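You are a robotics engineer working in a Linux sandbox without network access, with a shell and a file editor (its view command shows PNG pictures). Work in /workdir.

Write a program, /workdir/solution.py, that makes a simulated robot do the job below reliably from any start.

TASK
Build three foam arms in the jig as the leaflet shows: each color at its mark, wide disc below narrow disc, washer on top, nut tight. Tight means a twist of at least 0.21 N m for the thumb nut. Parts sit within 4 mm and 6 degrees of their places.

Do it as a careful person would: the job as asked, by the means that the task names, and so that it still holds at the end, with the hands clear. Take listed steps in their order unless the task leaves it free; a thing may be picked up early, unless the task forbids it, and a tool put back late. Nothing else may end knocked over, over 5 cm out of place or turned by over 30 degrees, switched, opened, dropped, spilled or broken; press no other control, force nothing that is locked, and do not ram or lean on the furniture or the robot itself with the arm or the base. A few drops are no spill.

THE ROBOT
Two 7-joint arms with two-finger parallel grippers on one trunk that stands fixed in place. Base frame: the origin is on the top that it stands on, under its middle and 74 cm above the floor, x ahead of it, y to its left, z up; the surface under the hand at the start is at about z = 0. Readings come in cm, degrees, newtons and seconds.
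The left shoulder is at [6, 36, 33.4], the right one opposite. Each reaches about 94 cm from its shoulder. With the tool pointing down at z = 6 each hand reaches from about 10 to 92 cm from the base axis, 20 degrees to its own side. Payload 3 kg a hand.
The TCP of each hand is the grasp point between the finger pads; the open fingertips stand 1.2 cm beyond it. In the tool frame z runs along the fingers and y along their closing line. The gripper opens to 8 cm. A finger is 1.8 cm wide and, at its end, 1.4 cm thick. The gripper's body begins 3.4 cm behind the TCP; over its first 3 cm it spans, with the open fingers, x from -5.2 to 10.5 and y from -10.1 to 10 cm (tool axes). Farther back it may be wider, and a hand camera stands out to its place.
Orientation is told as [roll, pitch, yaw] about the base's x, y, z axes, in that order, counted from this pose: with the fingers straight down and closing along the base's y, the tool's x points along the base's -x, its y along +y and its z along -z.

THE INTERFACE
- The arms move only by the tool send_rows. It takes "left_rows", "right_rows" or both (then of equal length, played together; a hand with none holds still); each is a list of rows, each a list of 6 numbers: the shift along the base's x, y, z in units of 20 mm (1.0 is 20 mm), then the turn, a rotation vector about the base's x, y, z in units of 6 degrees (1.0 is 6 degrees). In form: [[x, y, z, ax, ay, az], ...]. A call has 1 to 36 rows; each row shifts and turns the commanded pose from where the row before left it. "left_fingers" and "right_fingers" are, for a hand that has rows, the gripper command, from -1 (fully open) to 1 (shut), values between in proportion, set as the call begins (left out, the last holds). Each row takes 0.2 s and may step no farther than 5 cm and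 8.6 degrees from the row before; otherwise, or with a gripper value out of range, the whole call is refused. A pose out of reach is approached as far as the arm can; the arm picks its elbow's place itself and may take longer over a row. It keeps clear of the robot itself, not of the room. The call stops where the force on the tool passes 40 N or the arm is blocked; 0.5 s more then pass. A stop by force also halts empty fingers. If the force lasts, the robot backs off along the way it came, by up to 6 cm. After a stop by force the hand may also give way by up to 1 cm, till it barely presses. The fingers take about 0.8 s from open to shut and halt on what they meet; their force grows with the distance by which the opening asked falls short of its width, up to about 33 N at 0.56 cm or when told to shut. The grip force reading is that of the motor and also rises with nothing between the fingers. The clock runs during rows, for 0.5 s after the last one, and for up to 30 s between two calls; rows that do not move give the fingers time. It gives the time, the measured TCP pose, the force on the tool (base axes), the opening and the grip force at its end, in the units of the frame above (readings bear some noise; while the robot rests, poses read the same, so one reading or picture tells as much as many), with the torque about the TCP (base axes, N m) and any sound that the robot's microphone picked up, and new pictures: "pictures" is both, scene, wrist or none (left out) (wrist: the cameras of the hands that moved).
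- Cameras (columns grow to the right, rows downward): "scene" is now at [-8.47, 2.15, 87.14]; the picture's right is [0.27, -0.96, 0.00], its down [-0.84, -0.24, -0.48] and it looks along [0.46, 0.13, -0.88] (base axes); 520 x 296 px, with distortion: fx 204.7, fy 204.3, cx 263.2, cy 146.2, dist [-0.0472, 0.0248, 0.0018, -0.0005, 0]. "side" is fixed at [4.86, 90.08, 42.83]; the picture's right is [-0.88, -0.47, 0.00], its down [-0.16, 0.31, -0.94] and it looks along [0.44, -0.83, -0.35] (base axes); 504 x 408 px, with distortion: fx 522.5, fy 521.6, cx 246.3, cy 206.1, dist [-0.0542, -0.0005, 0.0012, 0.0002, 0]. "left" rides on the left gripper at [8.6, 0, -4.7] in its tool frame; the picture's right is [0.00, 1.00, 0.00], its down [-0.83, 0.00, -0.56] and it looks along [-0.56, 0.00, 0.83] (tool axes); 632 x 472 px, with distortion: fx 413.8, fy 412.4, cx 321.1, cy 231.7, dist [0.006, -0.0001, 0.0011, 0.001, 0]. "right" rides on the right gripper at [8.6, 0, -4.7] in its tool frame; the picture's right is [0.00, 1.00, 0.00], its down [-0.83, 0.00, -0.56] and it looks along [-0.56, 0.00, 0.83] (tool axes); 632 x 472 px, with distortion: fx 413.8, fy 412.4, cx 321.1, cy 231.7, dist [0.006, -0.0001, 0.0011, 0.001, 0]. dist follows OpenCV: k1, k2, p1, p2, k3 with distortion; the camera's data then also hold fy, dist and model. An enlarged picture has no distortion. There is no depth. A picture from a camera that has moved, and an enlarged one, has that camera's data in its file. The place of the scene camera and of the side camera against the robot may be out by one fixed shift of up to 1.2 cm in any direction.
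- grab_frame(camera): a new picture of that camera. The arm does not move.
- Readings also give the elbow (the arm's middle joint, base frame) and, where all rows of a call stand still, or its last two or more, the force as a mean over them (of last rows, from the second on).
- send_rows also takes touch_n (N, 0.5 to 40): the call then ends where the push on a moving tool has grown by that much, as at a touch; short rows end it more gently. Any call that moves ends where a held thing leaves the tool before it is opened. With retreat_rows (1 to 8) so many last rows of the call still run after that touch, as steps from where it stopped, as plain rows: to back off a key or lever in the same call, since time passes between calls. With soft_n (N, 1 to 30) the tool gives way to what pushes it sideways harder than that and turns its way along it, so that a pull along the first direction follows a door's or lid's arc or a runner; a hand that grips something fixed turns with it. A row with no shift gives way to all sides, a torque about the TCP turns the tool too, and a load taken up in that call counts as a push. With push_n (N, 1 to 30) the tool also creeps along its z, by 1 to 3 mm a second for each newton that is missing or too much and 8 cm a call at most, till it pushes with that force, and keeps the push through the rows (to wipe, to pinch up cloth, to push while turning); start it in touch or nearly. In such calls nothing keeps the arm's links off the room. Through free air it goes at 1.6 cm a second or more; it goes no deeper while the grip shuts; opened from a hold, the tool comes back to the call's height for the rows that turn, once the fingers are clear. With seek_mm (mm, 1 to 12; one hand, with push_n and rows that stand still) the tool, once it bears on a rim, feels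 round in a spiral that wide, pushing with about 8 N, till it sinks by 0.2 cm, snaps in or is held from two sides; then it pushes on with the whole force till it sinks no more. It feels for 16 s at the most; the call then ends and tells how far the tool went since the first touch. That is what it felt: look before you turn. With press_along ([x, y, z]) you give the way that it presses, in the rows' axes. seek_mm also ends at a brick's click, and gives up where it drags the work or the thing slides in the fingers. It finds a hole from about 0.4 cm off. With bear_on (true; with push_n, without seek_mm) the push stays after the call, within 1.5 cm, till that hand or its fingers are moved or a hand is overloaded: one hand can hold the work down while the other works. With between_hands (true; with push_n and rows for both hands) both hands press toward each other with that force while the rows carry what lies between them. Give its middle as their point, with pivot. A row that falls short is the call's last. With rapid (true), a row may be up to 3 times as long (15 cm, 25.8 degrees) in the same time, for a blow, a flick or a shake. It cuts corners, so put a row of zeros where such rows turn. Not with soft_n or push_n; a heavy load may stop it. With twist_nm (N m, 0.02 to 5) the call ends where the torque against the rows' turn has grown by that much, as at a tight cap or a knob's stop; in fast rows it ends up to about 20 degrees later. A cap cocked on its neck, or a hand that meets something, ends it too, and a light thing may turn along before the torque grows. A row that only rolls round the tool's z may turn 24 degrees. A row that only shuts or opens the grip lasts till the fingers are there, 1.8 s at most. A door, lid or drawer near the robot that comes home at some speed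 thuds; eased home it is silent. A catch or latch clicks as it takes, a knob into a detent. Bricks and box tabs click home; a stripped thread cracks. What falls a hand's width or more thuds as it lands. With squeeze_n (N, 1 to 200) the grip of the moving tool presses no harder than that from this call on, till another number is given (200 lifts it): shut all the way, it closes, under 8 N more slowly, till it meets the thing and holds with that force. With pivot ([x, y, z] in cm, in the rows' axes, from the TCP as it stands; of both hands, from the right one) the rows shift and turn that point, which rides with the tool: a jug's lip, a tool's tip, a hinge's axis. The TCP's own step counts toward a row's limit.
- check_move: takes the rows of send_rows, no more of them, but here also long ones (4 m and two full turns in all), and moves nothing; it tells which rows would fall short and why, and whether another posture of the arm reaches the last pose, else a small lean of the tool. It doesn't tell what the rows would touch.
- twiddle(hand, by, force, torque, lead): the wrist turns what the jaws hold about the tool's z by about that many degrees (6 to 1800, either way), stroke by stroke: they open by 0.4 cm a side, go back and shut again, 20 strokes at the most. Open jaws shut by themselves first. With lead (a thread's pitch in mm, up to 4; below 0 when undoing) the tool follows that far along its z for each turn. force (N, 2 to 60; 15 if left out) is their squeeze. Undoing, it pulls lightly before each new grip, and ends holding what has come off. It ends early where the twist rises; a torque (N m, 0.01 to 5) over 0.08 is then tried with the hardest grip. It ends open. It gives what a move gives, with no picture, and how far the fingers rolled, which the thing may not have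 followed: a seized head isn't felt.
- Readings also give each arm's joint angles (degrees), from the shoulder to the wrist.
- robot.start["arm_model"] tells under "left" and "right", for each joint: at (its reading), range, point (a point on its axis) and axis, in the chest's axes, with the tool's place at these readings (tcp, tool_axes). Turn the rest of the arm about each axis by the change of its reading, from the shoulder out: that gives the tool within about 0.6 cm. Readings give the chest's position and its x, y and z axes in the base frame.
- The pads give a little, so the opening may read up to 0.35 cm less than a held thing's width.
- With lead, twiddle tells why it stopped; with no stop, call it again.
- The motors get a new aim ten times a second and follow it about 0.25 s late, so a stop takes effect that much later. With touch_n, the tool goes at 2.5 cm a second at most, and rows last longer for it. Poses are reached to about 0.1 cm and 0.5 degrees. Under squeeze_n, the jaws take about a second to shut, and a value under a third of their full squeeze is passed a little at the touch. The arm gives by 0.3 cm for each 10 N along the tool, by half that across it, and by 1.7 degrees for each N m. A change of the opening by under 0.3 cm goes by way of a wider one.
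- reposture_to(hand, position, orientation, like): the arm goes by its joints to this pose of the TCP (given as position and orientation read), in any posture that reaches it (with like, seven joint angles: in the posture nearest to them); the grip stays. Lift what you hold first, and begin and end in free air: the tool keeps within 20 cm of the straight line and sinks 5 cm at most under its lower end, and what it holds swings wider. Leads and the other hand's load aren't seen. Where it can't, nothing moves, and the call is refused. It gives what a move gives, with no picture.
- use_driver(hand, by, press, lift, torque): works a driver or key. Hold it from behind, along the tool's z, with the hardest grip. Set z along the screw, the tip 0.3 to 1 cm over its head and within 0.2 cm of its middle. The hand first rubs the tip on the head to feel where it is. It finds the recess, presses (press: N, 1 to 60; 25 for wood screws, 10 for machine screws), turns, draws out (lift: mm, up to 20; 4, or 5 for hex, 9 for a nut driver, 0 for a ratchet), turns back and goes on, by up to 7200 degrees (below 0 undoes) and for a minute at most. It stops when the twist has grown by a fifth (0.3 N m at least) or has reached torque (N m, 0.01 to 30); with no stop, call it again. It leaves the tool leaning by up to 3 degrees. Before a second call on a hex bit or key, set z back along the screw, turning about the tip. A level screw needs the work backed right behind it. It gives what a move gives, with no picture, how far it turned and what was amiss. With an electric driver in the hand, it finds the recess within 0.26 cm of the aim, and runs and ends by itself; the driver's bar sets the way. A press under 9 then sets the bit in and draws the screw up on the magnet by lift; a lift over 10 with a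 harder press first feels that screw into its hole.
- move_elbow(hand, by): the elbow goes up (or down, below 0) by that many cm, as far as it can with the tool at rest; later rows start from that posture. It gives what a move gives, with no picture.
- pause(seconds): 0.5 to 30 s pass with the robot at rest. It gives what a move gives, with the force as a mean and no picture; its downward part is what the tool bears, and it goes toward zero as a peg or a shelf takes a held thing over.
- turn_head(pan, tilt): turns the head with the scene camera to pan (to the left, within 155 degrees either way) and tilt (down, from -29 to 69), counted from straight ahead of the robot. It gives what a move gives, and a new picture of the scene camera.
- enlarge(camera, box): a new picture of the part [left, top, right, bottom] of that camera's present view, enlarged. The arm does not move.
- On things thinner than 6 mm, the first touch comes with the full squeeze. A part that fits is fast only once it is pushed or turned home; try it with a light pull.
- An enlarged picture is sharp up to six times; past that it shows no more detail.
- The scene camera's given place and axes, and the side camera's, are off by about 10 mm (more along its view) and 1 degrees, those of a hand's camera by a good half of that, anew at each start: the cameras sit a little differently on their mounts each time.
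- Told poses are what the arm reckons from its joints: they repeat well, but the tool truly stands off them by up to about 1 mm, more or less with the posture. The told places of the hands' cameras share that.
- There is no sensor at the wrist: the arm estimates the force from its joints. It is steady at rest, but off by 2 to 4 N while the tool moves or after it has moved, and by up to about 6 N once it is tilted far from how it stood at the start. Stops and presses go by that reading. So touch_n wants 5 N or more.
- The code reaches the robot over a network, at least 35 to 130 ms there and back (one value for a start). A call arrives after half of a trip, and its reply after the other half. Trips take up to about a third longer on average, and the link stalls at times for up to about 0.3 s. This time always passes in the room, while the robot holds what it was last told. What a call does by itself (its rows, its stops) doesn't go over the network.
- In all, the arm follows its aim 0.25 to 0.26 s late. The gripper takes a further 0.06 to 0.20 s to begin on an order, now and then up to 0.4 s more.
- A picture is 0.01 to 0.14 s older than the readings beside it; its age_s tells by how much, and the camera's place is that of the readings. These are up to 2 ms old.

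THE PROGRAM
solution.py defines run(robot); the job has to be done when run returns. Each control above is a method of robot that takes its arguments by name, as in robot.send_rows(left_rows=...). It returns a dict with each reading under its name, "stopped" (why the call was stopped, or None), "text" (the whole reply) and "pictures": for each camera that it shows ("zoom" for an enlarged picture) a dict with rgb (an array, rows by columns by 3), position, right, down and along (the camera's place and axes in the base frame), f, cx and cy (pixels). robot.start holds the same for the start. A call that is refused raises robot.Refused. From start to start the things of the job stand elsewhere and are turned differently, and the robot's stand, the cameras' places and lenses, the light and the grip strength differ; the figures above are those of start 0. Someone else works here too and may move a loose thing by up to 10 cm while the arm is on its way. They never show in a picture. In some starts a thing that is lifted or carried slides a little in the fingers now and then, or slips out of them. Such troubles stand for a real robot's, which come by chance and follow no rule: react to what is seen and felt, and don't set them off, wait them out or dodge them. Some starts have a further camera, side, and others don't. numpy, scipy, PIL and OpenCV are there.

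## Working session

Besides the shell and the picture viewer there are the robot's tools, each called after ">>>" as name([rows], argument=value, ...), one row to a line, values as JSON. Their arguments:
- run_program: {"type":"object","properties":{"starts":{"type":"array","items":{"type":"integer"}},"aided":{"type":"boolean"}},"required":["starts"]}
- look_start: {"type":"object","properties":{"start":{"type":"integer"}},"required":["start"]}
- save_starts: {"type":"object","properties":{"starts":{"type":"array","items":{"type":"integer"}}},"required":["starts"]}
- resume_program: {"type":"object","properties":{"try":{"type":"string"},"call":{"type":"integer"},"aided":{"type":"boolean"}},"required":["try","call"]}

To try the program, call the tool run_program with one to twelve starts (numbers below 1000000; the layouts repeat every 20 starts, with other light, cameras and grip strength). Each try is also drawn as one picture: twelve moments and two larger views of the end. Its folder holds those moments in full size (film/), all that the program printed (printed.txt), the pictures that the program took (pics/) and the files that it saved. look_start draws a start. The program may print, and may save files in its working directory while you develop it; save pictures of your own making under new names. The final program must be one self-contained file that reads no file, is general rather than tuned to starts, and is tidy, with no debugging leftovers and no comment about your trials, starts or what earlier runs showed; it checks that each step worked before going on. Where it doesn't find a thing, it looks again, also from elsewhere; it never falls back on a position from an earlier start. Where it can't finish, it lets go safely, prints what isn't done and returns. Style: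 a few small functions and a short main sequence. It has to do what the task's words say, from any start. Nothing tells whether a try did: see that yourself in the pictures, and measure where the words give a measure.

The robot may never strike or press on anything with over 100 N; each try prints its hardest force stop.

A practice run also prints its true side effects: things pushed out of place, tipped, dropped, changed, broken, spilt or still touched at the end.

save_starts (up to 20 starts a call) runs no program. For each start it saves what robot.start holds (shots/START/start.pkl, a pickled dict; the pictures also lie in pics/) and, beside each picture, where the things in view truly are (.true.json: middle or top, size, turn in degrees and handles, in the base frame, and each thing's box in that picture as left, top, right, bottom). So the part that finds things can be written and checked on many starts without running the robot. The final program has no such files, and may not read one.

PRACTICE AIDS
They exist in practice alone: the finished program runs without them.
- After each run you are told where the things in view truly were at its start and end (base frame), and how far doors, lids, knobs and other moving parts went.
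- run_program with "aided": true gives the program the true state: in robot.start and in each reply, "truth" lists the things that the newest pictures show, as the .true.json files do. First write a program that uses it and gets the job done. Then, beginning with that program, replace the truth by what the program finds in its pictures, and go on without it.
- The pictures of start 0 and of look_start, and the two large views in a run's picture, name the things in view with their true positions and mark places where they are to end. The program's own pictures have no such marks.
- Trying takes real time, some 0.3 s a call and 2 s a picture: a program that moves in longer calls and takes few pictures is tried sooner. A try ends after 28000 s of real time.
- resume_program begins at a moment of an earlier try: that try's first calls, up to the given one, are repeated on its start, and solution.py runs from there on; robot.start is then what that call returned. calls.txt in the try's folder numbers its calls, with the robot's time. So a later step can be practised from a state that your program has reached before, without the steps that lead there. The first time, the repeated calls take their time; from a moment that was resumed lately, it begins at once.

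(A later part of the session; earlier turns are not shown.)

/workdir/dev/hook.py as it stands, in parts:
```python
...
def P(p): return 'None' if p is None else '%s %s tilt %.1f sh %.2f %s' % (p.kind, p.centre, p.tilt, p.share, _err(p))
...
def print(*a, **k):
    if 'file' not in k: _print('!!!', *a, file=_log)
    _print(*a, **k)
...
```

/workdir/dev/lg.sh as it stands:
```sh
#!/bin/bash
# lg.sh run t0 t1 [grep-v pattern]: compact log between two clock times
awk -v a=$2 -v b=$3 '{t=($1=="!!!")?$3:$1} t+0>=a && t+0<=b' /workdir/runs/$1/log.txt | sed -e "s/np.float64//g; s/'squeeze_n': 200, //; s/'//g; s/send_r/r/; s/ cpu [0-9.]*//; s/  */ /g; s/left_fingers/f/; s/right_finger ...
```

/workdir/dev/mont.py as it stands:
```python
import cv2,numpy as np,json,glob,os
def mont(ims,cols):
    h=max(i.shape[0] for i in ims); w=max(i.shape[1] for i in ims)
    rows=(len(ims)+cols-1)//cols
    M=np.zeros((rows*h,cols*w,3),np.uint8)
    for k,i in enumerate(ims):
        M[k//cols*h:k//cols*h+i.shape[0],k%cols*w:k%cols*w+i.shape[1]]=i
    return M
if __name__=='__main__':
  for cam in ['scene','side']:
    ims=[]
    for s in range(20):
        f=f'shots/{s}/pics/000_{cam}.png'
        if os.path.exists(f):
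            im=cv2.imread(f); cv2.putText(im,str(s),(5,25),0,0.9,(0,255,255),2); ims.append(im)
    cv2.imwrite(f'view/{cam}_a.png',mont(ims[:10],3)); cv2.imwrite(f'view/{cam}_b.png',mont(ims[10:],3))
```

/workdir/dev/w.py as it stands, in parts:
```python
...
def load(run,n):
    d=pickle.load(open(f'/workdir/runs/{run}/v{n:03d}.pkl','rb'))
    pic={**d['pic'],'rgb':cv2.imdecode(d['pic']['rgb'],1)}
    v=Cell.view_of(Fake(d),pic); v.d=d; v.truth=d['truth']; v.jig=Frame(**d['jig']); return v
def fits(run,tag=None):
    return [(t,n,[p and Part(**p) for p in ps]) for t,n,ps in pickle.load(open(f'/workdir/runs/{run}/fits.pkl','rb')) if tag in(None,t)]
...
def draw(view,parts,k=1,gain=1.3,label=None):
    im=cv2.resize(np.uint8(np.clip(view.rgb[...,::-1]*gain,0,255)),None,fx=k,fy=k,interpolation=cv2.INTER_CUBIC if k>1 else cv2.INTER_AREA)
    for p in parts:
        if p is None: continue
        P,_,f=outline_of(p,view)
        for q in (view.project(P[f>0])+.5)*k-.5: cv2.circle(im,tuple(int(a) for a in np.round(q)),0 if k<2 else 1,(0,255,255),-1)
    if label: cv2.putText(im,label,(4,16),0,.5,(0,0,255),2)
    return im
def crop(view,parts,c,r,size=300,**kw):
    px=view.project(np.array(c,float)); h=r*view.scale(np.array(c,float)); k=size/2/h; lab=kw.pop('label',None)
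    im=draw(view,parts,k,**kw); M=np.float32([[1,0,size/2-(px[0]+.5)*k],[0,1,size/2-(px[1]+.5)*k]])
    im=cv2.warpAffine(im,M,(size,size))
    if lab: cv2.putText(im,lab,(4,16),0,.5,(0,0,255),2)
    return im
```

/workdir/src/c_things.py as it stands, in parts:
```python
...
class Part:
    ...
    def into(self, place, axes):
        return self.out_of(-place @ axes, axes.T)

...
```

View /workdir/m.png

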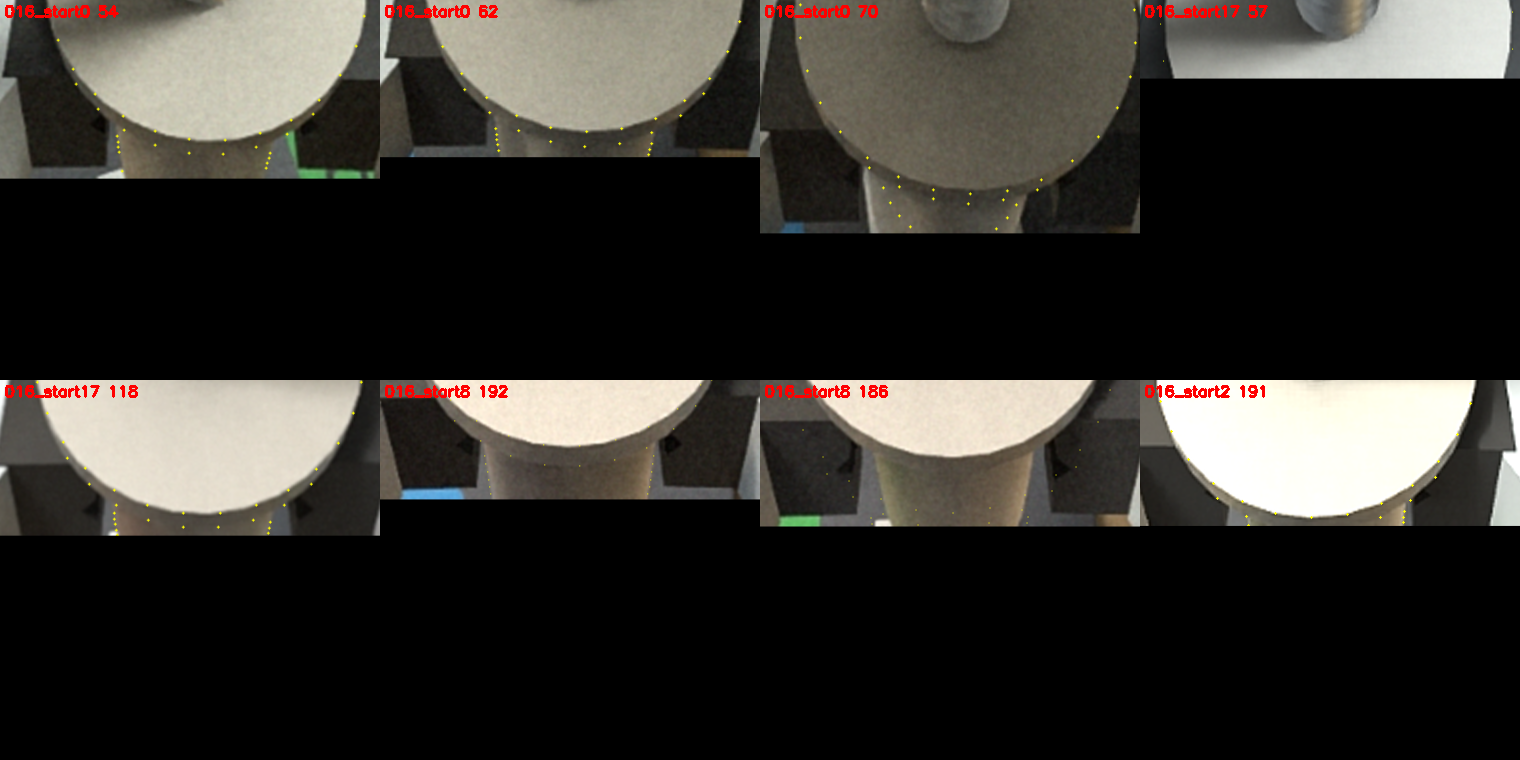

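```bash
cd /workdir
dev/lg.sh 016_start8 576 712 'identify' | cut -c1-150 | grep -vE "r [lr] [234] \[|f: |refit" | head -60
```

```text
 591.3 #533 r l 3 {push_n: 6, seek_mm: 3} [36.51, -3.87, 19.55] F [-0.8, -0.4, 5.7] Mz -0.06 w 2.96 the left tool went since the first touch: [0.23, -
 592.5 #534 r l 5 {touch_n: 7} [36.5, -3.9, 19.56] F [-0.9, -0.5, 1.3] Mz 0.08 w 2.96 stopped in row 3 (left hand): the force on the tool changed by a
!!! At 592 s: the washer did not go onto the spindle.
 593.4 #535 r l 1 [36.42, -3.8, 23.92] F [0.7, -0.8, -1.1] Mz 0.06 w 2.96
 593.4 ===== pink washer call 535
 594.4 #536 repost l 0 [36.21, -3.67, 23.99] F [1.2, -0.7, -0.2] Mz 0.06 w 2.96
 593.4 !! posture differs [ 52. -3. -0. 139. 11. 40. -62.]
 594.4 held v296 washer [36.09 -4.03 22.71] tilt 1.0 sh 0.80 ERR [-0.11 -0.33 -0.19] tt 4 intool [-0.18 -0.01 1.32] [-0.14 0. -0.99]
 594.4 sight_stack v297 narrow pink disc [36.05 -4.05 14.68] tilt 0.0 sh 0.66 ERR [-0.05 -0.05 -0.02] tt 0 off [-0.08 -0.02 0. ]
 595.7 #539 r l 1 [36.23, -3.73, 20.05] F [0.1, -0.8, 0.0] Mz 0.09 w 2.96
 596.6 #540 r l 1 [36.11, -3.69, 20.01] F [0.7, -0.8, 0.0] Mz 0.01 w 2.96
 598.4 #541 r l 6 {touch_n: 7} [36.23, -3.71, 17.71] F [-0.5, -0.8, -0.5] Mz 0.13 w 2.96
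 600.6 sight_stack v298 washer [36.02 -4.02 16.33] tilt 0.0 sh 0.72 ERR [ 0.02 -0.02 0.03] tt 0 off [-0.11 0. 0. ]
 600.6 ===== green nut call 544
 603.3 #545 repost l 0 [22.29, 3.87, 23.99] F [-0.3, -1.9, 0.0] Mz 0.15 w 4.76
 608.0 #550 r l 4 {touch_n: 12} [22.11, 3.78, 2.65] F [-0.5, -0.2, 1.2] Mz 0.05 w 4.47
 611.9 #553 r l 5 [22.03, 3.81, 24.0] F [-0.2, -0.9, -1.4] Mz -0.04 w 2.67
 611.9 held v301 nut [22.03 3.78 23.21] tilt 0.1 sh 0.80 ERR [-0.07 -0.12 0.01] tt 0 intool [-0.03 0.01 0.79] [ 0. -0. -1.]
 616.2 #555 repost l 0 [35.97, 13.9, 23.96] F [-0.3, -1.9, -1.1] Mz 0.07 w 2.67
 616.2 held v302 nut [36.06 13.91 23.21] tilt 0.1 sh 0.77 ERR [0.16 0.11 0.01] tt 0 intool [-0.05 -0.07 0.75] [ 0. -0. -1.]
 616.2 sight_stack v303 washer [36.15 13.92 16.33] tilt 0.0 sh 0.79 ERR [0.05 0.02 0.03] tt 0 off [ 0.14 -0.06 0. ]
 617.6 #558 r l 1 [36.04, 14.0, 19.87] F [-0.1, -0.8, 0.2] Mz 0.06 w 2.67
 618.4 #559 r l 1 [36.11, 13.86, 19.75] F [-0.4, -0.1, -0.3] Mz 0.12 w 2.67
 620.0 #560 r l 5 {push_n: 5} [36.19, 13.78, 19.47] F [0.1, 0.5, 5.1] Mz 0.05 w 2.67
 636.9 #561 r l 3 {push_n: 6, seek_mm: 3} [36.18, 13.54, 19.47] F [-0.2, 0.6, 4.5] Mz 0.11 w 2.67 the left tool went since the first touch: [0.0, -0.2
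 638.5 #562 r l 5 {push_n: 5} [36.19, 13.55, 19.47] F [-0.1, 0.5, 4.4] Mz 0.21 w 2.67
!!! At 638 s: the nut did not go onto the spindle.
 639.3 #563 r l 1 [36.07, 13.64, 23.81] F [0.0, -1.0, -2.0] Mz 0.08 w 2.67
 639.3 ===== green nut call 563
 640.3 #564 repost l 0 [35.94, 13.93, 23.96] F [1.2, -1.2, -2.2] Mz 0.07 w 2.67
 640.3 held v304 nut [36.05 13.95 23.19] tilt 0.4 sh 0.74 ERR [ 0.15 0.05 -0.01] tt 0 intool [-0.07 -0.08 0.77] [ 0. -0. -1.]
 640.3 sight_stack v305 washer [36.14 13.94 16.33] tilt 0.0 sh 0.80 ERR [0.14 0.04 0.03] tt 0 off [ 0.13 -0.04 0. ]
 641.6 #567 r l 1 [36.03, 13.97, 19.91] F [-0.8, -0.4, 0.5] Mz 0.1 w 2.67
 642.5 #568 r l 1 [35.99, 13.9, 19.81] F [-0.3, -0.1, 0.1] Mz 0.15 w 2.67
 644.1 #569 r l 5 {push_n: 5} [36.02, 13.83, 19.48] F [-0.2, -0.2, 3.8] Mz 0.12 w 2.67
 661.1 #570 r l 3 {push_n: 6, seek_mm: 3} [36.01, 13.63, 19.48] F [0.2, -0.5, 6.8] Mz 0.13 w 2.67 the left tool went since the first touch: [-0.04, -0
 662.8 #571 r l 5 {push_n: 5} [36.02, 13.61, 19.48] F [-0.2, -0.2, 4.6] Mz 0.14 w 2.67
!!! At 663 s: the nut did not go onto the spindle.
 663.6 #572 r l 1 [36.04, 13.68, 23.76] F [0.8, -0.9, -2.3] Mz 0.11 w 2.67
 663.6 ===== green nut call 572
 664.5 #573 repost l 0 [35.9, 13.96, 23.98] F [0.1, -1.5, -1.6] Mz -0.08 w 2.67
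 664.5 held v306 nut [36. 13.99 23.23] tilt 0.4 sh 0.78 ERR [0.2 0.09 0.03] tt 0 intool [-0.08 -0.07 0.75] [ 0.01 -0. -1. ]
 664.5 sight_stack v307 washer [36.14 13.93 16.33] tilt 0.0 sh 0.77 ERR [0.14 0.03 0.03] tt 0 off [ 0.13 -0.05 0. ]
 665.9 #576 r l 1 [36.07, 13.92, 19.88] F [-0.6, -0.8, 0.6] Mz 0.13 w 2.67
 666.7 #577 r l 1 [35.99, 13.85, 19.73] F [-0.8, -0.7, -0.2] Mz 0.1 w 2.67
 668.3 #578 r l 5 {push_n: 5} [36.09, 13.82, 19.46] F [-1.0, -0.1, 5.4] Mz 0.07 w 2.67
 685.1 #579 r l 3 {push_n: 6, seek_mm: 3} [36.0, 13.57, 19.48] F [0.7, -0.2, 4.1] Mz 0.07 w 2.67 the left tool went since the first touch: [-0.07, -0.
 686.8 #580 r l 5 {push_n: 5} [36.03, 13.58, 19.48] F [1.1, 0.3, 4.7] Mz -0.02 w 2.67
!!! At 687 s: the nut did not go onto the spindle.
 687.6 #581 r l 1 [36.05, 13.68, 23.66] F [0.0, -0.1, -1.9] Mz -0.09 w 2.67
 687.6 ===== green nut call 581
 688.5 #582 repost l 0 [35.84, 13.94, 23.98] F [0.4, -0.4, -1.3] Mz 0.06 w 2.67
 688.5 held v308 nut [35.96 13.99 23.26] tilt 0.1 sh 0.76 ERR [0.16 0.09 0.06] tt 0 intool [-0.11 -0.08 0.72] [ 0.01 -0. -1. ]
 688.5 sight_stack v309 washer [36.15 13.99 16.33] tilt 0.0 sh 0.72 ERR [0.15 0.09 0.03] tt 0 off [0.14 0.01 0. ]
 689.8 #585 r l 1 [36.12, 13.89, 19.77] F [-0.2, -0.8, 1.5] Mz 0.09 w 2.67
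 690.6 #586 r l 1 [36.05, 13.94, 19.77] F [0.0, -0.8, 1.4] Mz 0.12 w 2.67
 692.3 #587 r l 5 {push_n: 5} [36.04, 13.95, 19.43] F [0.5, 0.1, 1.1] Mz 0.18 w 2.67
 709.9 #588 r l 3 {push_n: 6, seek_mm: 3} [36.05, 13.66, 18.9] F [0.7, 2.7, 4.0] Mz 0.21 w 2.64 the left tool went since the first touch: [0.0, -0.28,
 711.5 #589 r l 5 {push_n: 5} [36.04, 13.71, 18.9] F [0.4, 1.4, 3.5] Mz 0.06 w 2.64
```

```bash
cd /workdir && dev/lg.sh 016_start8 560 576 'identify' | cut -c1-150 | grep -E "held|stack|refit|touch"; for s in 2 4 8 17; do echo -n "$s: "; awk '/===== green wide/{f=1} f' runs/016_start$s/log.txt | grep -E "=====|seek_mm|push_n': 5" | sed -E "s/.*===== (.)[a-z]* (.)(.).*/\1\2\3/; s/.*seek_mm.*/SEEK/; s/.*\} \[[^,]*, [^,]*, ([0-9.]*)\].*/\1/" | tr '\n' ' '; echo; done
cat > dev/n4.py <<'E'
import sys,re; sys.path.insert(0,'/workdir/dev')
from w import *
ims=[]
for run,n in (('016_start8',293),('016_start8',294),('016_start8',296),('016_start8',302)):
    v=load(run,n); P=[ps[0] for t,k,ps in fits(run) if k in (n,n+1) and t in('held','stack')]
    ims.append(crop(v,P,P[0].centre,3.5,500,label=f'{run} {n}')); 
    print(n,v.d['mount'],P[0].into(*v.d['pose']).centre)
v=load('016_start8',302); ims+= [cv2.resize(draw(v,P),(500,500))]
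cv2.imwrite('/workdir/m.png',mont(ims,3))
E
OMP_NUM_THREADS=1 python3 -u dev/n4.py
```

```text
 560.7 refit v292 washer [55.21 30.74 0.4 ] tilt 0.0 sh 0.97 ERR [ 0.11 -0.16 -0. ] tt 0 moved [ 0. -0. 0.]
 563.1 #522 r l 5 {touch_n: 12} [55.02, 30.92, 1.53] F [-0.3, -0.2, 0.8] Mz 0.05 w 4.76
 567.0 held v293 washer [55.31 30.67 22.84] tilt 0.7 sh 0.89 ERR [ 0.31 -0.23 -0.06] tt 0 intool [-0.21 -0.03 1.24] [-0.16 -0. -0.99]
 570.0 held v294 washer [36.21 -3.98 22.77] tilt 0.2 sh 0.82 ERR [-0.09 -0.28 -0.03] tt 1 intool [-0.18 -0.01 1.28] [-0.15 0. -0.99]
 570.0 sight_stack v295 narrow pink disc [36.1 -4.06 14.68] tilt 0.0 sh 0.68 ERR [-0. -0.06 -0.02] tt 0 off [-0.03 -0.04 0. ]
 574.1 #532 r l 6 {touch_n: 7} [36.25, -3.73, 19.57] F [-0.3, 0.1, 1.1] Mz 0.08 w 2.99 stopped in row 3 (left hand): the force on the tool changed by 
2: gwi bwi pwi gna bna pna pna gwa bwa pwa gnu 19.0 bnu bnu 19.43 SEEK 18.87 pnu pnu 19.29 SEEK 18.84 
4: gwi bwi pwi gna bna bna pna gwa bwa pwa gnu 18.83 bnu bnu 18.94 pnu pnu 18.83 
8: gwi bwi pwi gna bna pna gwa bwa pwa SEEK pwa gnu 19.47 SEEK 19.47 gnu 19.48 SEEK 19.48 gnu 19.46 SEEK 19.48 gnu 19.43 SEEK 18.9 bnu 18.88 pnu 19.18 SEEK 18.87 
17: gwi bwi pwi gna bna pna gwa bwa pwa gnu 19.23 SEEK 18.88 bnu 18.89 pnu 18.99 
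293 [ 0.38 -0.21 -1.24 -0.31  0.54 -0.47] [-0.21 -0.03  1.24]
294 [ 0.38 -0.21 -1.24 -0.31  0.54 -0.47] [-0.18 -0.01  1.28]
296 [ 0.38 -0.21 -1.24 -0.31  0.54 -0.47] [-0.18 -0.01  1.32]
302 [ 0.38 -0.21 -1.24 -0.31  0.54 -0.47] [-0.05 -0.07  0.75]
```

```bash
cd /workdir && wc -l src/*.py && cat src/a_base.py src/b_vision.py
```

```text
   72 src/a_base.py
  151 src/b_vision.py
  368 src/c_things.py
  154 src/d_arm.py
  257 src/e_cell.py
  556 src/f_task.py
 1558 total
"""Builds three foam arms in the jig: spindles, wide discs, narrow discs, washers, nuts.

Lengths are in cm and angles in degrees. A pose is a position and a matrix of axes.
"""
import contextlib
import copy
import itertools
from dataclasses import dataclass

import cv2
import numpy as np
from scipy.ndimage import gaussian_filter1d, maximum_filter
from scipy.sparse.csgraph import dijkstra
from scipy.spatial.transform import Rotation

X, Y, UP = np.eye(3)
TOOL_DOWN = np.diag([-1.0, 1.0, -1.0])

# The kit. Heights count from the table; a spindle's stations count from its middle.
BOARD_TOP, PLATE_TOP, SOCKET_TOP, TIP_TOP = 1.2, 2.0, 4.4, 18.0
FLOORS = (  # the jig's plate, the board and the table: top, half depth, half width
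    (PLATE_TOP, 4.5, 13.5), (BOARD_TOP, 17, 35), (0, 500, 500))
SOCKET_PITCH, LABEL_X, LEAFLET_LEAN = 9.0, -3.92, 31.0
FOOT, SLEEVE = (0.57, -8.0, -5.2), (1.09, -5.2, 0.5)  # radius, from, to
COLLAR, THREAD = (1.59, 0.5, 0.9), (0.37, 0.9, 7.7)
THREAD_LEAD = 0.125
ROUND = {  # kind: radius, height
    'wide green disc': (2.9, 2.5), 'narrow green disc': (2.4, 2.5),
    'wide blue disc': (2.6, 2.5), 'narrow blue disc': (2.1, 2.5),
    'wide pink disc': (2.3, 2.5), 'narrow pink disc': (1.8, 2.5),
    'washer': (1.6, 0.8), 'nut': (1.41, 1.4),
}
STEPS = {  # the leaflet's steps in order, with the height of each seated part's middle
    'spindle': 10.0, 'wide {} disc': 12.15, 'narrow {} disc': 14.65, 'washer': 16.3, 'nut': 17.4,
}
COLOURS = ('green', 'blue', 'pink')
CHROMA = {'green': (-0.72, -0.59), 'blue': (-0.72, 0.34), 'pink': (0.66, 0.24), 'grey': (0.0, 0.0)}


class Setback(Exception):
    """A step did not work and may be tried again."""


# ---------------------------------------------------------------- geometry

def unit(v):
    return v / np.maximum(np.linalg.norm(v, axis=-1, keepdims=True), 1e-9)


def turn(vector):
    """The matrix of a rotation vector."""
    return Rotation.from_rotvec(vector, degrees=True).as_matrix()


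def turn_of(matrix):
    """The rotation vector of a matrix."""
    return Rotation.from_matrix(matrix).as_rotvec(degrees=True)


def angle(a, b):
    return np.degrees(np.arccos(np.clip(unit(a) @ unit(b), -1, 1)))


def swing(a, b):
    """The least rotation that takes direction a to direction b."""
    return turn(unit(np.cross(a, b)) * angle(a, b))


def pointing_down(yaw, pitch=0.0):
    """Tool axes; a positive pitch raises the camera's side of the hand."""
    return turn(UP * yaw) @ turn(Y * pitch) @ TOOL_DOWN


# ---------------------------------------------------------------- pictures and edge fits

class View:
    """A picture with its camera. `mount` corrects the told camera pose, in camera axes."""

    def __init__(self, picture, mount, cast):
        self.rgb = np.float32(picture['rgb'])
        self.told = (np.array(picture['position'], float),
                     np.array([picture['right'], picture['down'], picture['along']], float).T)
        self.focal = np.array([picture['f'], picture.get('fy', picture['f'])])
        self.middle = np.array([picture['cx'], picture['cy']])
        self.dist = picture.get('dist', np.zeros(5))
        self.cast = cast
        self.hidden = np.zeros(self.rgb.shape[:2], np.uint8)
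        self.set_mount(mount)

    def set_mount(self, mount):
        place, axes = self.told
        self.eye, self.axes = place + axes @ mount[:3], axes @ turn(mount[3:6])

    def project(self, points):
        local = (points - self.eye) @ self.axes
        flat = np.clip(local[..., :2] / np.maximum(local[..., 2:], 0.1), -3, 3)
        x, y = flat[..., 0], flat[..., 1]
        k1, k2, p1, p2 = self.dist[:4]
        r2 = np.minimum(x * x + y * y, 1.5)
        gain = 1 + r2 * (k1 + r2 * k2) + 2 * (p1 * y + p2 * x)
        return np.stack([x * gain + p2 * r2, y * gain + p1 * r2], -1) * self.focal + self.middle

    def on_level(self, point, z):
        """The point on the same line of sight at another height."""
        return self.eye + (point - self.eye) * (z - self.eye[2]) / (point[2] - self.eye[2])

    def hide(self, points):
        cv2.fillConvexPoly(self.hidden, cv2.convexHull(np.int32(self.project(points))), 1)

    def scale(self, point):
        """Pixels per cm at a point."""
        return self.focal[0] / max((point - self.eye) @ self.axes[:, 2], 1.0)

    def shows(self, pixels):
        """Which pixels lie in the picture and not behind the fingers."""
        column, row = np.moveaxis(np.int32(np.round(pixels)), -1, 0)
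        height, width = self.hidden.shape
        inside = (column > 1) & (column < width - 2) & (row > 1) & (row < height - 2)
        return inside & (self.hidden[row * inside, column * inside] == 0)

    def sample(self, pixels, image=None):
        grid = np.float32(pixels).reshape(-1, pixels.shape[-2], 2)
        image = self.rgb if image is None else image
        values = cv2.remap(image, grid, None, cv2.INTER_LINEAR, borderMode=cv2.BORDER_REPLICATE)
        return values.reshape(pixels.shape[:-1] + image.shape[2:])

    def chroma(self, rgb):
        """Log red and log blue against green, less the camera's colour cast."""
        log = np.log(rgb + 6)
        return log[..., [0, 2]] - log[..., 1:2] - self.cast


CONTRAST = np.float32([[0.33, 0.34, 0.33], [0.9, -0.9, 0], [0, -0.9, 0.9]]).T


def edge_profiles(view, pixels, normals, reach):
    """Edge strength at steps of half a pixel across an outline."""
    steps = np.arange(-np.ceil(reach) - 3, np.ceil(reach) + 3.1, 0.5)
    tangents = normals[:, ::-1] * [1, -1]
    across = pixels[:, None] + steps[:, None] * normals[:, None]
    rgb = np.mean([view.sample(across + side * tangents[:, None]) for side in (-1.5, 0, 1.5)], 0)
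    slope = gaussian_filter1d(rgb @ CONTRAST, 2.0, axis=1, order=1, mode='nearest')
    return steps, 2 * np.linalg.norm(slope, axis=2) / (rgb.mean((1, 2))[:, None] + 15)


def find_edges(view, points, tangents, reach):
    """For outline points: the pixel of the edge next to each, its normal and its strength."""
    pixels = view.project(points)
    normals = unit(view.project(points + 0.01 * tangents) - pixels)[:, ::-1] * [1, -1]
    reach = max(reach * view.scale(points.mean(0)), 1.5)
    steps, strength = edge_profiles(view, pixels, normals, reach)
    before, here, after = strength[:, :-2], strength[:, 1:-1], strength[:, 2:]
    steps = steps[1:-1]
    peaks = (here >= before) & (here > after) & (np.abs(steps) <= reach)
    merit = peaks * np.sqrt(here) * np.exp(-0.7 * (steps / reach) ** 2)
    best = np.arange(len(points)), merit.argmax(1)
    bend = np.minimum(before[best] - 2 * here[best] + after[best], -1e-9)
    offset = steps[best[1]] + np.clip(0.25 * (before[best] - after[best]) / bend, -0.25, 0.25)
    found = pixels + offset[:, None] * normals
    return found, normals, here[best] * peaks[best] * view.shows(found)


def fit(views, outline, guess, spread, reaches):
    """Moves a model until its outline lies on the pictures' edges.

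    outline(values, view) gives points, tangents and how well each can be seen. `spread`
    is how far each value may be from the guess, `reaches` how far each pass seeks edges.
    Returns the values and, for each view, the share of the outline that lies on an edge.
    """
    guess, spread = np.array(guess, float), np.array(spread, float)
    values, nudges = guess.copy(), np.diag(spread * 1e-3)
    for reach in reaches:
        slopes, misses, weights, slacks, shares = [], [], [], [], []
        for view in views:
            points, tangents, plain = outline(values, view)
            pixels = view.project(points)
            use = (plain > 0) & view.shows(pixels)
            if use.sum() < 8:
                shares.append(0.0)
                continue
            found, normals, strength = find_edges(view, points[use], tangents[use], reach)
            scale = view.scale(points[use].mean(0))
            moved = [view.project(outline(values + nudge, view)[0][use]) for nudge in nudges]
            slopes.append(((moved - pixels[use]) * normals).sum(2).T * 1e3)
            misses.append(((found - pixels[use]) * normals).sum(1))
            weights.append(np.clip(strength / 0.04, 0, 1) ** 2 * plain[use])
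            slacks.append(np.full(use.sum(), max(0.3 * reach * scale, 0.6)))
            shares.append(weights[-1] @ (abs(misses[-1]) < 0.7 + 0.025 * scale) / plain[use].sum())
        if not slopes:
            break
        slope, miss, weight, slack = map(np.concatenate, (slopes, misses, weights, slacks))
        step = np.zeros(len(values))
        for _ in range(6):
            trust = weight / (1 + ((miss - slope @ step) / slack) ** 2) ** 2 / (2 * slack) ** 2
            step = np.linalg.solve(slope.T * trust @ slope + np.eye(len(values)),
                                   slope.T * trust @ miss + (guess - values) / spread)
        values = values + step * spread
    return values, shares


def segment(start, end, count):
    """Points and tangents along a straight edge, short of its ends."""
    start, end = np.array(start, float), np.array(end, float)
    points = start + np.linspace(0.1, 0.9, count)[:, None] * (end - start)
    return points, np.tile(unit(end - start), (count, 1))


def rectangle(x, y, z, half_x, half_y, count):
    corners = [(x + a * half_x, y + b * half_y, z) for a, b in ((1, 1), (-1, 1), (-1, -1), (1, -1))]
    return [segment(corners[i - 1], corners[i], count) for i in range(4)]


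def joined(pieces):
    return tuple(map(np.concatenate, zip(*pieces)))


def ground_plan(view, middle, half_x, half_y, step, yaw=0.0):
    """Grid points on a level plane, and the picture's colour at each."""
    along_x, along_y = np.meshgrid(np.arange(-half_x, half_x + 1e-6, step),
                                   np.arange(-half_y, half_y + 1e-6, step), indexing='ij')
    points = middle + np.dstack([along_x, along_y, 0 * along_x]) @ turn(UP * yaw).T
    return points, view.sample(view.project(points))
```

```bash
cd /workdir && cat src/c_things.py
```

```text
# ---------------------------------------------------------------- the jig and the leaflet

@dataclass
class Frame:
    """A place on the table with a heading."""
    origin: np.ndarray
    yaw: float

    @property
    def axes(self):
        return turn(UP * self.yaw)

    def point(self, x, y, z):
        return self.origin + self.axes @ [x, y, z]


SOCKETS = (SOCKET_PITCH, 0.0, -SOCKET_PITCH)
JIG_EDGES = joined(rectangle(-1, 0, PLATE_TOP, 4.5, 13.5, 20) + [
    edge for y in SOCKETS for edge in
    rectangle(0, y, SOCKET_TOP, 1.45, 1.45, 10) + rectangle(LABEL_X, y, PLATE_TOP, 1.02, 2.98, 10)])
LEAFLET_AXES = turn(Y * LEAFLET_LEAN)
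LEAFLET_EDGES = joined([segment((0, -21, 0.5), (0, 21, 0.5), 30)] + [
    segment((0, y, 0.5), (0, y, 0.5) + 22 * LEAFLET_AXES[:, 2], 40) for y in (-21, 21)])


def placed(edges, origin, yaw):
    points, tangents = (part @ turn(UP * yaw).T for part in edges)
    return points + origin, tangents, np.ones(len(points))


def spot_jig(view):
    """The rough place of the middle socket, by the grey plate with three labels, or None."""
    step = 0.25
    x, y = np.meshgrid(np.arange(-8, 8.1, step), np.arange(-15, 15.1, step), indexing='ij')
    label = (abs(x - LABEL_X) < 1) & (abs((y + 4.5) % SOCKET_PITCH - 4.5) < 3)
    pattern = np.float32(label | (abs(x + 1) > 4.5) | (abs(y) > 13.5))
    ahead = view.on_level(view.eye + view.axes[:, 2], PLATE_TOP)
    best, jig = 0.65, None
    for yaw in range(-40, 41, 4):
        points, rgb = ground_plan(view, ahead, 28, 36, step, yaw)
        chroma = view.chroma(cv2.blur(rgb, (3, 3)))
        vivid = np.where(np.linalg.norm(chroma, axis=2) > 0.55, 0.45, chroma @ [1, -1])
        match = cv2.matchTemplate(np.float32(vivid), pattern, cv2.TM_CCOEFF_NORMED)
        row, column = np.unravel_index(match.argmax(), match.shape)
        if match.max() > best:
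            middle = points[row + x.shape[0] // 2, column + x.shape[1] // 2]
            best, jig = match.max(), Frame(middle * [1, 1, 0], yaw)
    return jig


def fit_jig(views, jig, mount, mount_spread, reaches):
    """Fits the jig's pose together with the camera's mount; also gives the worst edge share."""
    def outline(values, view):
        view.set_mount(values[:6])
        return placed(JIG_EDGES, values[6:9], values[9])

    values, shares = fit(views, outline, np.r_[mount, jig.origin, jig.yaw],
                         [mount_spread] * 6 + [1, 1, 0.03, 3], reaches)
    for view in views:
        view.set_mount(values[:6])
    return Frame(values[6:9], values[9]), values[:6], min(shares)


def patch_chroma(view, jig, x, y, half_x, half_y):
    rgb = ground_plan(view, jig.point(x, y, PLATE_TOP), half_x, half_y, 0.2, jig.yaw)[1]
    return np.median(view.chroma(rgb), (0, 1))


def colour_cast(view, jig):
    """The camera's colour cast, from the bluish grey of the jig's plate."""
    return view.cast + patch_chroma(view, jig, 0, 0, 3, 13) - [-0.035, 0.05]


def read_marks(view, jig):
    """For each colour, how far along the jig the socket at its label lies."""
    def colour_at(y):
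        seen = patch_chroma(view, jig, LABEL_X, y, 0.8, 2.6)
        return max(COLOURS, key=lambda colour: unit(np.array(CHROMA[colour])) @ seen)

    return {colour_at(y): y for y in SOCKETS}


def fit_leaflet(views, jig):
    """The middle of the leaflet's lower edge, sought behind the board."""
    def outline(values, _):
        return placed(LEAFLET_EDGES, [*values[:2], 0], values[2])

    fits = [fit(views, outline, [*jig.point(17.8, y, 0)[:2], jig.yaw], [1, 2, 2], (1.2, 0.8, 0.4, 0.2))
            for y in np.arange(-9, 10, 1.5)]
    (x, y, yaw), _ = max(fits, key=lambda found: sum(found[1]))
    return Frame(np.array([x, y, 0]), yaw)


# ---------------------------------------------------------------- the parts and their outlines

@dataclass(eq=False)
class Part:
    """A part's z runs along its hole; a spindle's runs from its foot to its tip."""
    kind: str
    centre: np.ndarray
    axes: np.ndarray
    share: float = 0.0

    @property
    def axis(self):
        return self.axes[:, 2]

    @property
    def tilt(self):
        return min(angle(self.axis, UP), angle(self.axis, -UP))

    def moved(self, shift, rotation):
        return Part(self.kind, self.centre + shift, turn(rotation) @ self.axes)

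    def out_of(self, place, axes):
        """The part in base axes, if it was given in those of a pose."""
        return Part(self.kind, place + axes @ self.centre, axes @ self.axes, self.share)

    def into(self, place, axes):
        return self.out_of(-place @ axes, axes.T)

    def sections(self):
        """The part as cylinders: radius, from, to."""
        if self.kind == 'spindle':
            return [FOOT, SLEEVE, COLLAR, THREAD]
        radius, height = ROUND[self.kind]
        return [(radius, -height / 2, height / 2)]

    def surface(self, every=4):
        return self.centre + np.concatenate([
            radius * CIRCLE[::every] + UP * z for radius, low, high in self.sections()
            for z in np.linspace(low, high, int(high - low) + 2)]) @ self.axes.T

    def bottom(self):
        return self.surface()[:, 2].min()


CIRCLE = np.array([[np.cos(a), np.sin(a), 0] for a in np.arange(64) * np.pi / 32])


def rim(eye, radius, z, outward, every=1, weight=1.0):
    """The circle at one end of a cylinder about z; `outward` is the way that its face looks."""
    ring = CIRCLE[::every]
    facing = ((eye[2] - z) * outward > 0) | (ring @ eye > radius)
    return radius * ring + UP * z, ring[:, [1, 0, 2]] * [-1, 1, 0], facing * weight


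def flanks(eye, radius, low, high, count, weight=1.0):
    """The two straight sides of a cylinder about z."""
    distance = max(np.hypot(*eye[:2]), 1e-6)
    limb = np.arccos(min(radius / distance, 1)) * np.array([-1, 1]) + np.arctan2(eye[1], eye[0])
    plain = np.full(count, weight * (distance > 1.5 * radius))
    return [(*segment((x, y, low), (x, y, high), count), plain)
            for x, y in zip(radius * np.cos(limb), radius * np.sin(limb))]


def behind(points, eye, radius, z):
    """Which points a disc at height z hides from the eye."""
    share = (z - points[:, 2]) / (eye[2] - points[:, 2] + 1e-9)
    crossing = points[:, :2] + share[:, None] * (eye[:2] - points[:, :2])
    return (share > 1e-3) & (share < 1) & (np.linalg.norm(crossing, axis=1) < radius + 0.05)


def round_outline(kind, eye):
    """Both rims, the sides and the hole; seen from above, the lower edges fade into shadow."""
    radius, height = ROUND[kind]
    way = np.copysign(1, eye[2])
    top, (bore, sunk) = way * height / 2, (0.47, 0) if kind == 'nut' else (0.44, 0.1)
    open_to_eye = abs(eye[2] - top) > 0.55 * np.hypot(*eye[:2])
    faint = {'washer': 0.3, 'nut': 0.15}.get(kind, 0.6) if open_to_eye else 1
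    return joined([rim(eye, radius, top, way), rim(eye, radius, -top, -way, 1, faint),
                   rim(eye, bore, top - way * sunk, way, 2, 0.7 * open_to_eye)]
                  + flanks(eye, radius, -top, top, 14, faint * (0.7 if open_to_eye else 2)))


def foot_edges(eye):
    """The long edges and the end of a spindle's square foot."""
    half, low, high = FOOT
    pieces = []
    for a, b in ((X, Y), (Y, -X), (-X, -Y), (-Y, X)):
        corner, seen = half * (a + b), (eye @ a > half, eye @ b > half)
        pieces.append((*segment(corner + UP * low, corner + UP * high, 8), np.full(8, 0.7 * any(seen))))
        pieces.append((*segment(corner + UP * low, half * (a - b) + UP * low, 4), np.full(4, 0.7 * seen[0])))
    return pieces


def spindle_outline(eye):
    points, tangents, plain = joined(
        flanks(eye, *SLEEVE, 20) + flanks(eye, *THREAD, 20) + foot_edges(eye)
        + [rim(eye, SLEEVE[0], SLEEVE[1], -1, 2), rim(eye, COLLAR[0], COLLAR[1], -1, 2),
           rim(eye, COLLAR[0], COLLAR[2], 1, 2), rim(eye, 0.3, 8.0, 1, 8)])
    for radius, z in ((COLLAR[0], COLLAR[1]), (COLLAR[0], COLLAR[2]), SLEEVE[:2]):
        plain[behind(points, eye, radius, z)] = 0
    return points, tangents, plain


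def outline_of(part, view):
    eye = (view.eye - part.centre) @ part.axes
    points, tangents, plain = (spindle_outline(eye) if part.kind == 'spindle'
                               else round_outline(part.kind, eye))
    return points @ part.axes.T + part.centre, tangents @ part.axes.T, plain


WIDE_SEARCH, NEAR_SEARCH = (0.8, 0.5, 0.3, 0.15, 0.08), (0.35, 0.25, 0.15, 0.08, 0.05)


def fit_part(view, part, shifts, turns, reaches):
    """Fits a part that may shift by about the given vectors and turn by the given turns."""
    shifts, turns = np.reshape(shifts, (-1, 3)), np.reshape(turns, (-1, 3))

    def posed(values):
        return part.moved(values[:len(shifts)] @ shifts, values[len(shifts):] @ turns)

    count = len(shifts) + len(turns)
    values, shares = fit([view], lambda values, _: outline_of(posed(values), view),
                         np.zeros(count), np.ones(count), reaches)
    fitted = posed(values)
    fitted.share = shares[0]
    return fitted


def best_of(parts):
    return max(parts, key=lambda part: part.share)


def polished(view, part, shift, tilt):
    """A doubtful fit, or the best of those begun at random around it."""
    random = np.random.default_rng(0)
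    for _ in range(16):
        if not 0.35 < part.share < 0.88 or not has_colour(view, part):
            break
        shifts, turns = shift * np.eye(3), tilt * part.axes.T[:2]
        trial = part.moved(random.normal(size=3) @ shifts, random.normal(size=2) @ turns)
        part = best_of([part, fit_part(view, trial, shifts, turns, WIDE_SEARCH[1:])])
    return part


# ---------------------------------------------------------------- finding loose parts

PLAN_STEP, PLAN_LEVEL = 0.2, 2.4
LEVEL_SHIFTS = 0.6 * np.array([X, Y])


def hue_of(kind):
    return kind.split()[1] if 'disc' in kind else 'grey'


def likeness(view, rgb, kind):
    """How much colours look like a kind of part, up to a constant."""
    off = np.linalg.norm(view.chroma(rgb) - CHROMA[hue_of(kind)], axis=-1)
    if 'disc' in kind:
        return np.float32(np.exp(-0.5 * (off / 0.25) ** 2))
    light = np.log(rgb.mean(-1) + 6) * (-1 if kind == 'nut' else 1)
    return np.float32(0.6 * np.exp(-0.5 * (off / 0.14) ** 2) + 0.8 * light)


def shifted(plan, offset):
    shift = np.float32([[1, 0, -offset[1] / PLAN_STEP], [0, 1, -offset[0] / PLAN_STEP]])
    return cv2.warpAffine(plan, shift, plan.shape[::-1], borderMode=cv2.BORDER_REPLICATE)


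def peaks(response, least, most):
    top = np.flatnonzero((response == maximum_filter(response, 15)) & (response > least))
    return top[np.argsort(-response.flat[top])][:most]


def blobs(like, usable, radius):
    """Where in a ground plan a patch of some size stands out all round."""
    inner = cv2.GaussianBlur(cv2.morphologyEx(like, cv2.MORPH_CLOSE, np.ones((7, 7))), (0, 0), 2.5)
    outer = np.sort([shifted(like, way * (radius + 0.9)) for way in CIRCLE[::4]], 0)[8:15].mean(0)
    return peaks(cv2.GaussianBlur(inner - outer, (0, 0), 2) * usable, 0.16, 14)


def bars(like, usable):
    """Where in a ground plan a bar like a spindle's sleeve stands out, and along which way."""
    ways, responses = CIRCLE[:32:2], []
    for way in ways:
        along = np.mean([shifted(like, way * t) for t in np.linspace(-2.4, 2.4, 7)], 0)
        beside = [shifted(along, np.cross(UP, way) * t) for t in (-1.9, 1.9, -0.6, 0.6)]
        responses.append(np.minimum(*beside[2:]) - np.maximum(*beside[:2]))
    response = cv2.GaussianBlur(np.max(responses, 0), (0, 0), 2) * usable
    return [(at, ways[np.argmax(responses, 0).flat[at]]) for at in peaks(response, 0.25, 8)]


def resting(view, kind, point, axes, level):
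    """A part on the line of sight through a point, with its lowest point at a level."""
    height = level - Part(kind, np.zeros(3), axes).bottom()
    return Part(kind, view.on_level(point, height), axes)


def has_colour(view, part):
    """Whether the part's face has the colour of its kind, and is dark or light as it should be."""
    radius, low, high = SLEEVE if part.kind == 'spindle' else part.sections()[0]
    middle = part.centre + part.axis * (low + high) / 2
    inner, outer = (view.sample(view.project(middle + CIRCLE * size))
                    for size in (0.6 * radius, radius + 1.2))
    off = np.linalg.norm(np.median(view.chroma(inner), 0) - CHROMA[hue_of(part.kind)])
    if part.kind in ('washer', 'nut'):
        return off < 0.2 and (np.median(inner) < np.median(outer)) == (part.kind == 'nut')
    return off < (0.25 if part.kind == 'spindle' else 0.35)


def levels_near(jig, point):
    """The heights of the floors that a part seen at a point may lie on."""
    x, y, _ = abs((point - jig.point(-1, 0, 0)) @ jig.axes)
    return {next(top for top, half_x, half_y in FLOORS if x < half_x + slack and y < half_y + slack)
            for slack in (-1, 2)}


def fit_round(view, kind, point, levels):
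    """The pose that best explains a blob: flat if that fits, else leaning or on its side."""
    flat = best_of([fit_part(view, resting(view, kind, point, np.eye(3), level),
                             LEVEL_SHIFTS, [], WIDE_SEARCH) for level in levels])
    if flat.share > 0.9:
        return flat
    leans = ([np.eye(3)] + [turn(way * lean) for way in CIRCLE[::8] for lean in (25, 50)]
             + [turn(way * 90) for way in CIRCLE[:32:8]])
    fits = [fit_part(view, resting(view, kind, point, axes, 0.5), np.diag([0.6, 0.6, 0.5]),
                     15 * axes.T[:2], WIDE_SEARCH) for axes in leans]
    tilted = best_of([polished(view, part, 0.35, 12) for part in sorted(fits, key=lambda part: -part.share)[:2]])
    return tilted if tilted.share > max(flat.share + 0.06, 0.75) else flat


def lying_axes(way, roll=0.0):
    return np.array([np.cross(UP, way), UP, way]).T @ turn(UP * roll)


def fit_spindle(view, point, way):
    """The pose of a lying spindle whose sleeve is seen at a point."""
    sleeve = view.on_level(point, 3.2)
    return best_of([fit_part(view, Part('spindle', sleeve + ahead * to_tip, lying_axes(to_tip)),
                             0.6 * np.eye(3), [6 * UP, 3 * np.cross(UP, way)], (1.0,) + WIDE_SEARCH)
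                    for to_tip in (way, -way) for ahead in (1.5, 2.5, 3.5, 4.5)])


def with_roll(view, spindle):
    """The spindle fitted anew, with the turn of its square foot."""
    fits = [fit_part(view, spindle.moved(0, spindle.axis * roll), 0.3 * np.eye(3),
                     spindle.axes.T * [[2], [2], [8]], NEAR_SEARCH) for roll in range(-30, 46, 15)]
    return best_of(fits)


def sightings(view, is_free):
    """Guesses at what lies in a picture: a kind, a point and, for a spindle, its direction."""
    points, rgb = ground_plan(view, view.on_level(view.eye + view.axes[:, 2], PLAN_LEVEL), 28, 36, PLAN_STEP)
    usable = view.shows(view.project(points)) & is_free(points)
    points = points.reshape(-1, 3)

    def like(kind):
        return cv2.GaussianBlur(likeness(view, rgb, kind), (0, 0), 0.8)

    for kind in [f'wide {colour} disc' for colour in COLOURS]:
        yield from ((kind, points[at], None) for at in blobs(like(kind), usable, ROUND[kind][0]))
    yield from (('spindle', points[at], way) for at, way in bars(like('spindle'), usable))
    for kind in ('washer', 'nut'):
        yield from ((kind, points[at], None) for at in blobs(like(kind), usable, ROUND[kind][0]))


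def identify(view, jig, kind, point, way):
    """The part at a sighting in an enlarged picture, or None."""
    if kind == 'spindle':
        part = with_roll(view, polished(view, fit_spindle(view, point, way), 0.3, 2))
    else:
        part = best_of([fit_round(view, name, point, levels_near(jig, point))
                        for name in {kind, kind.replace('wide', 'narrow')}])
    return part if part.share > 0.68 and has_colour(view, part) else None
```

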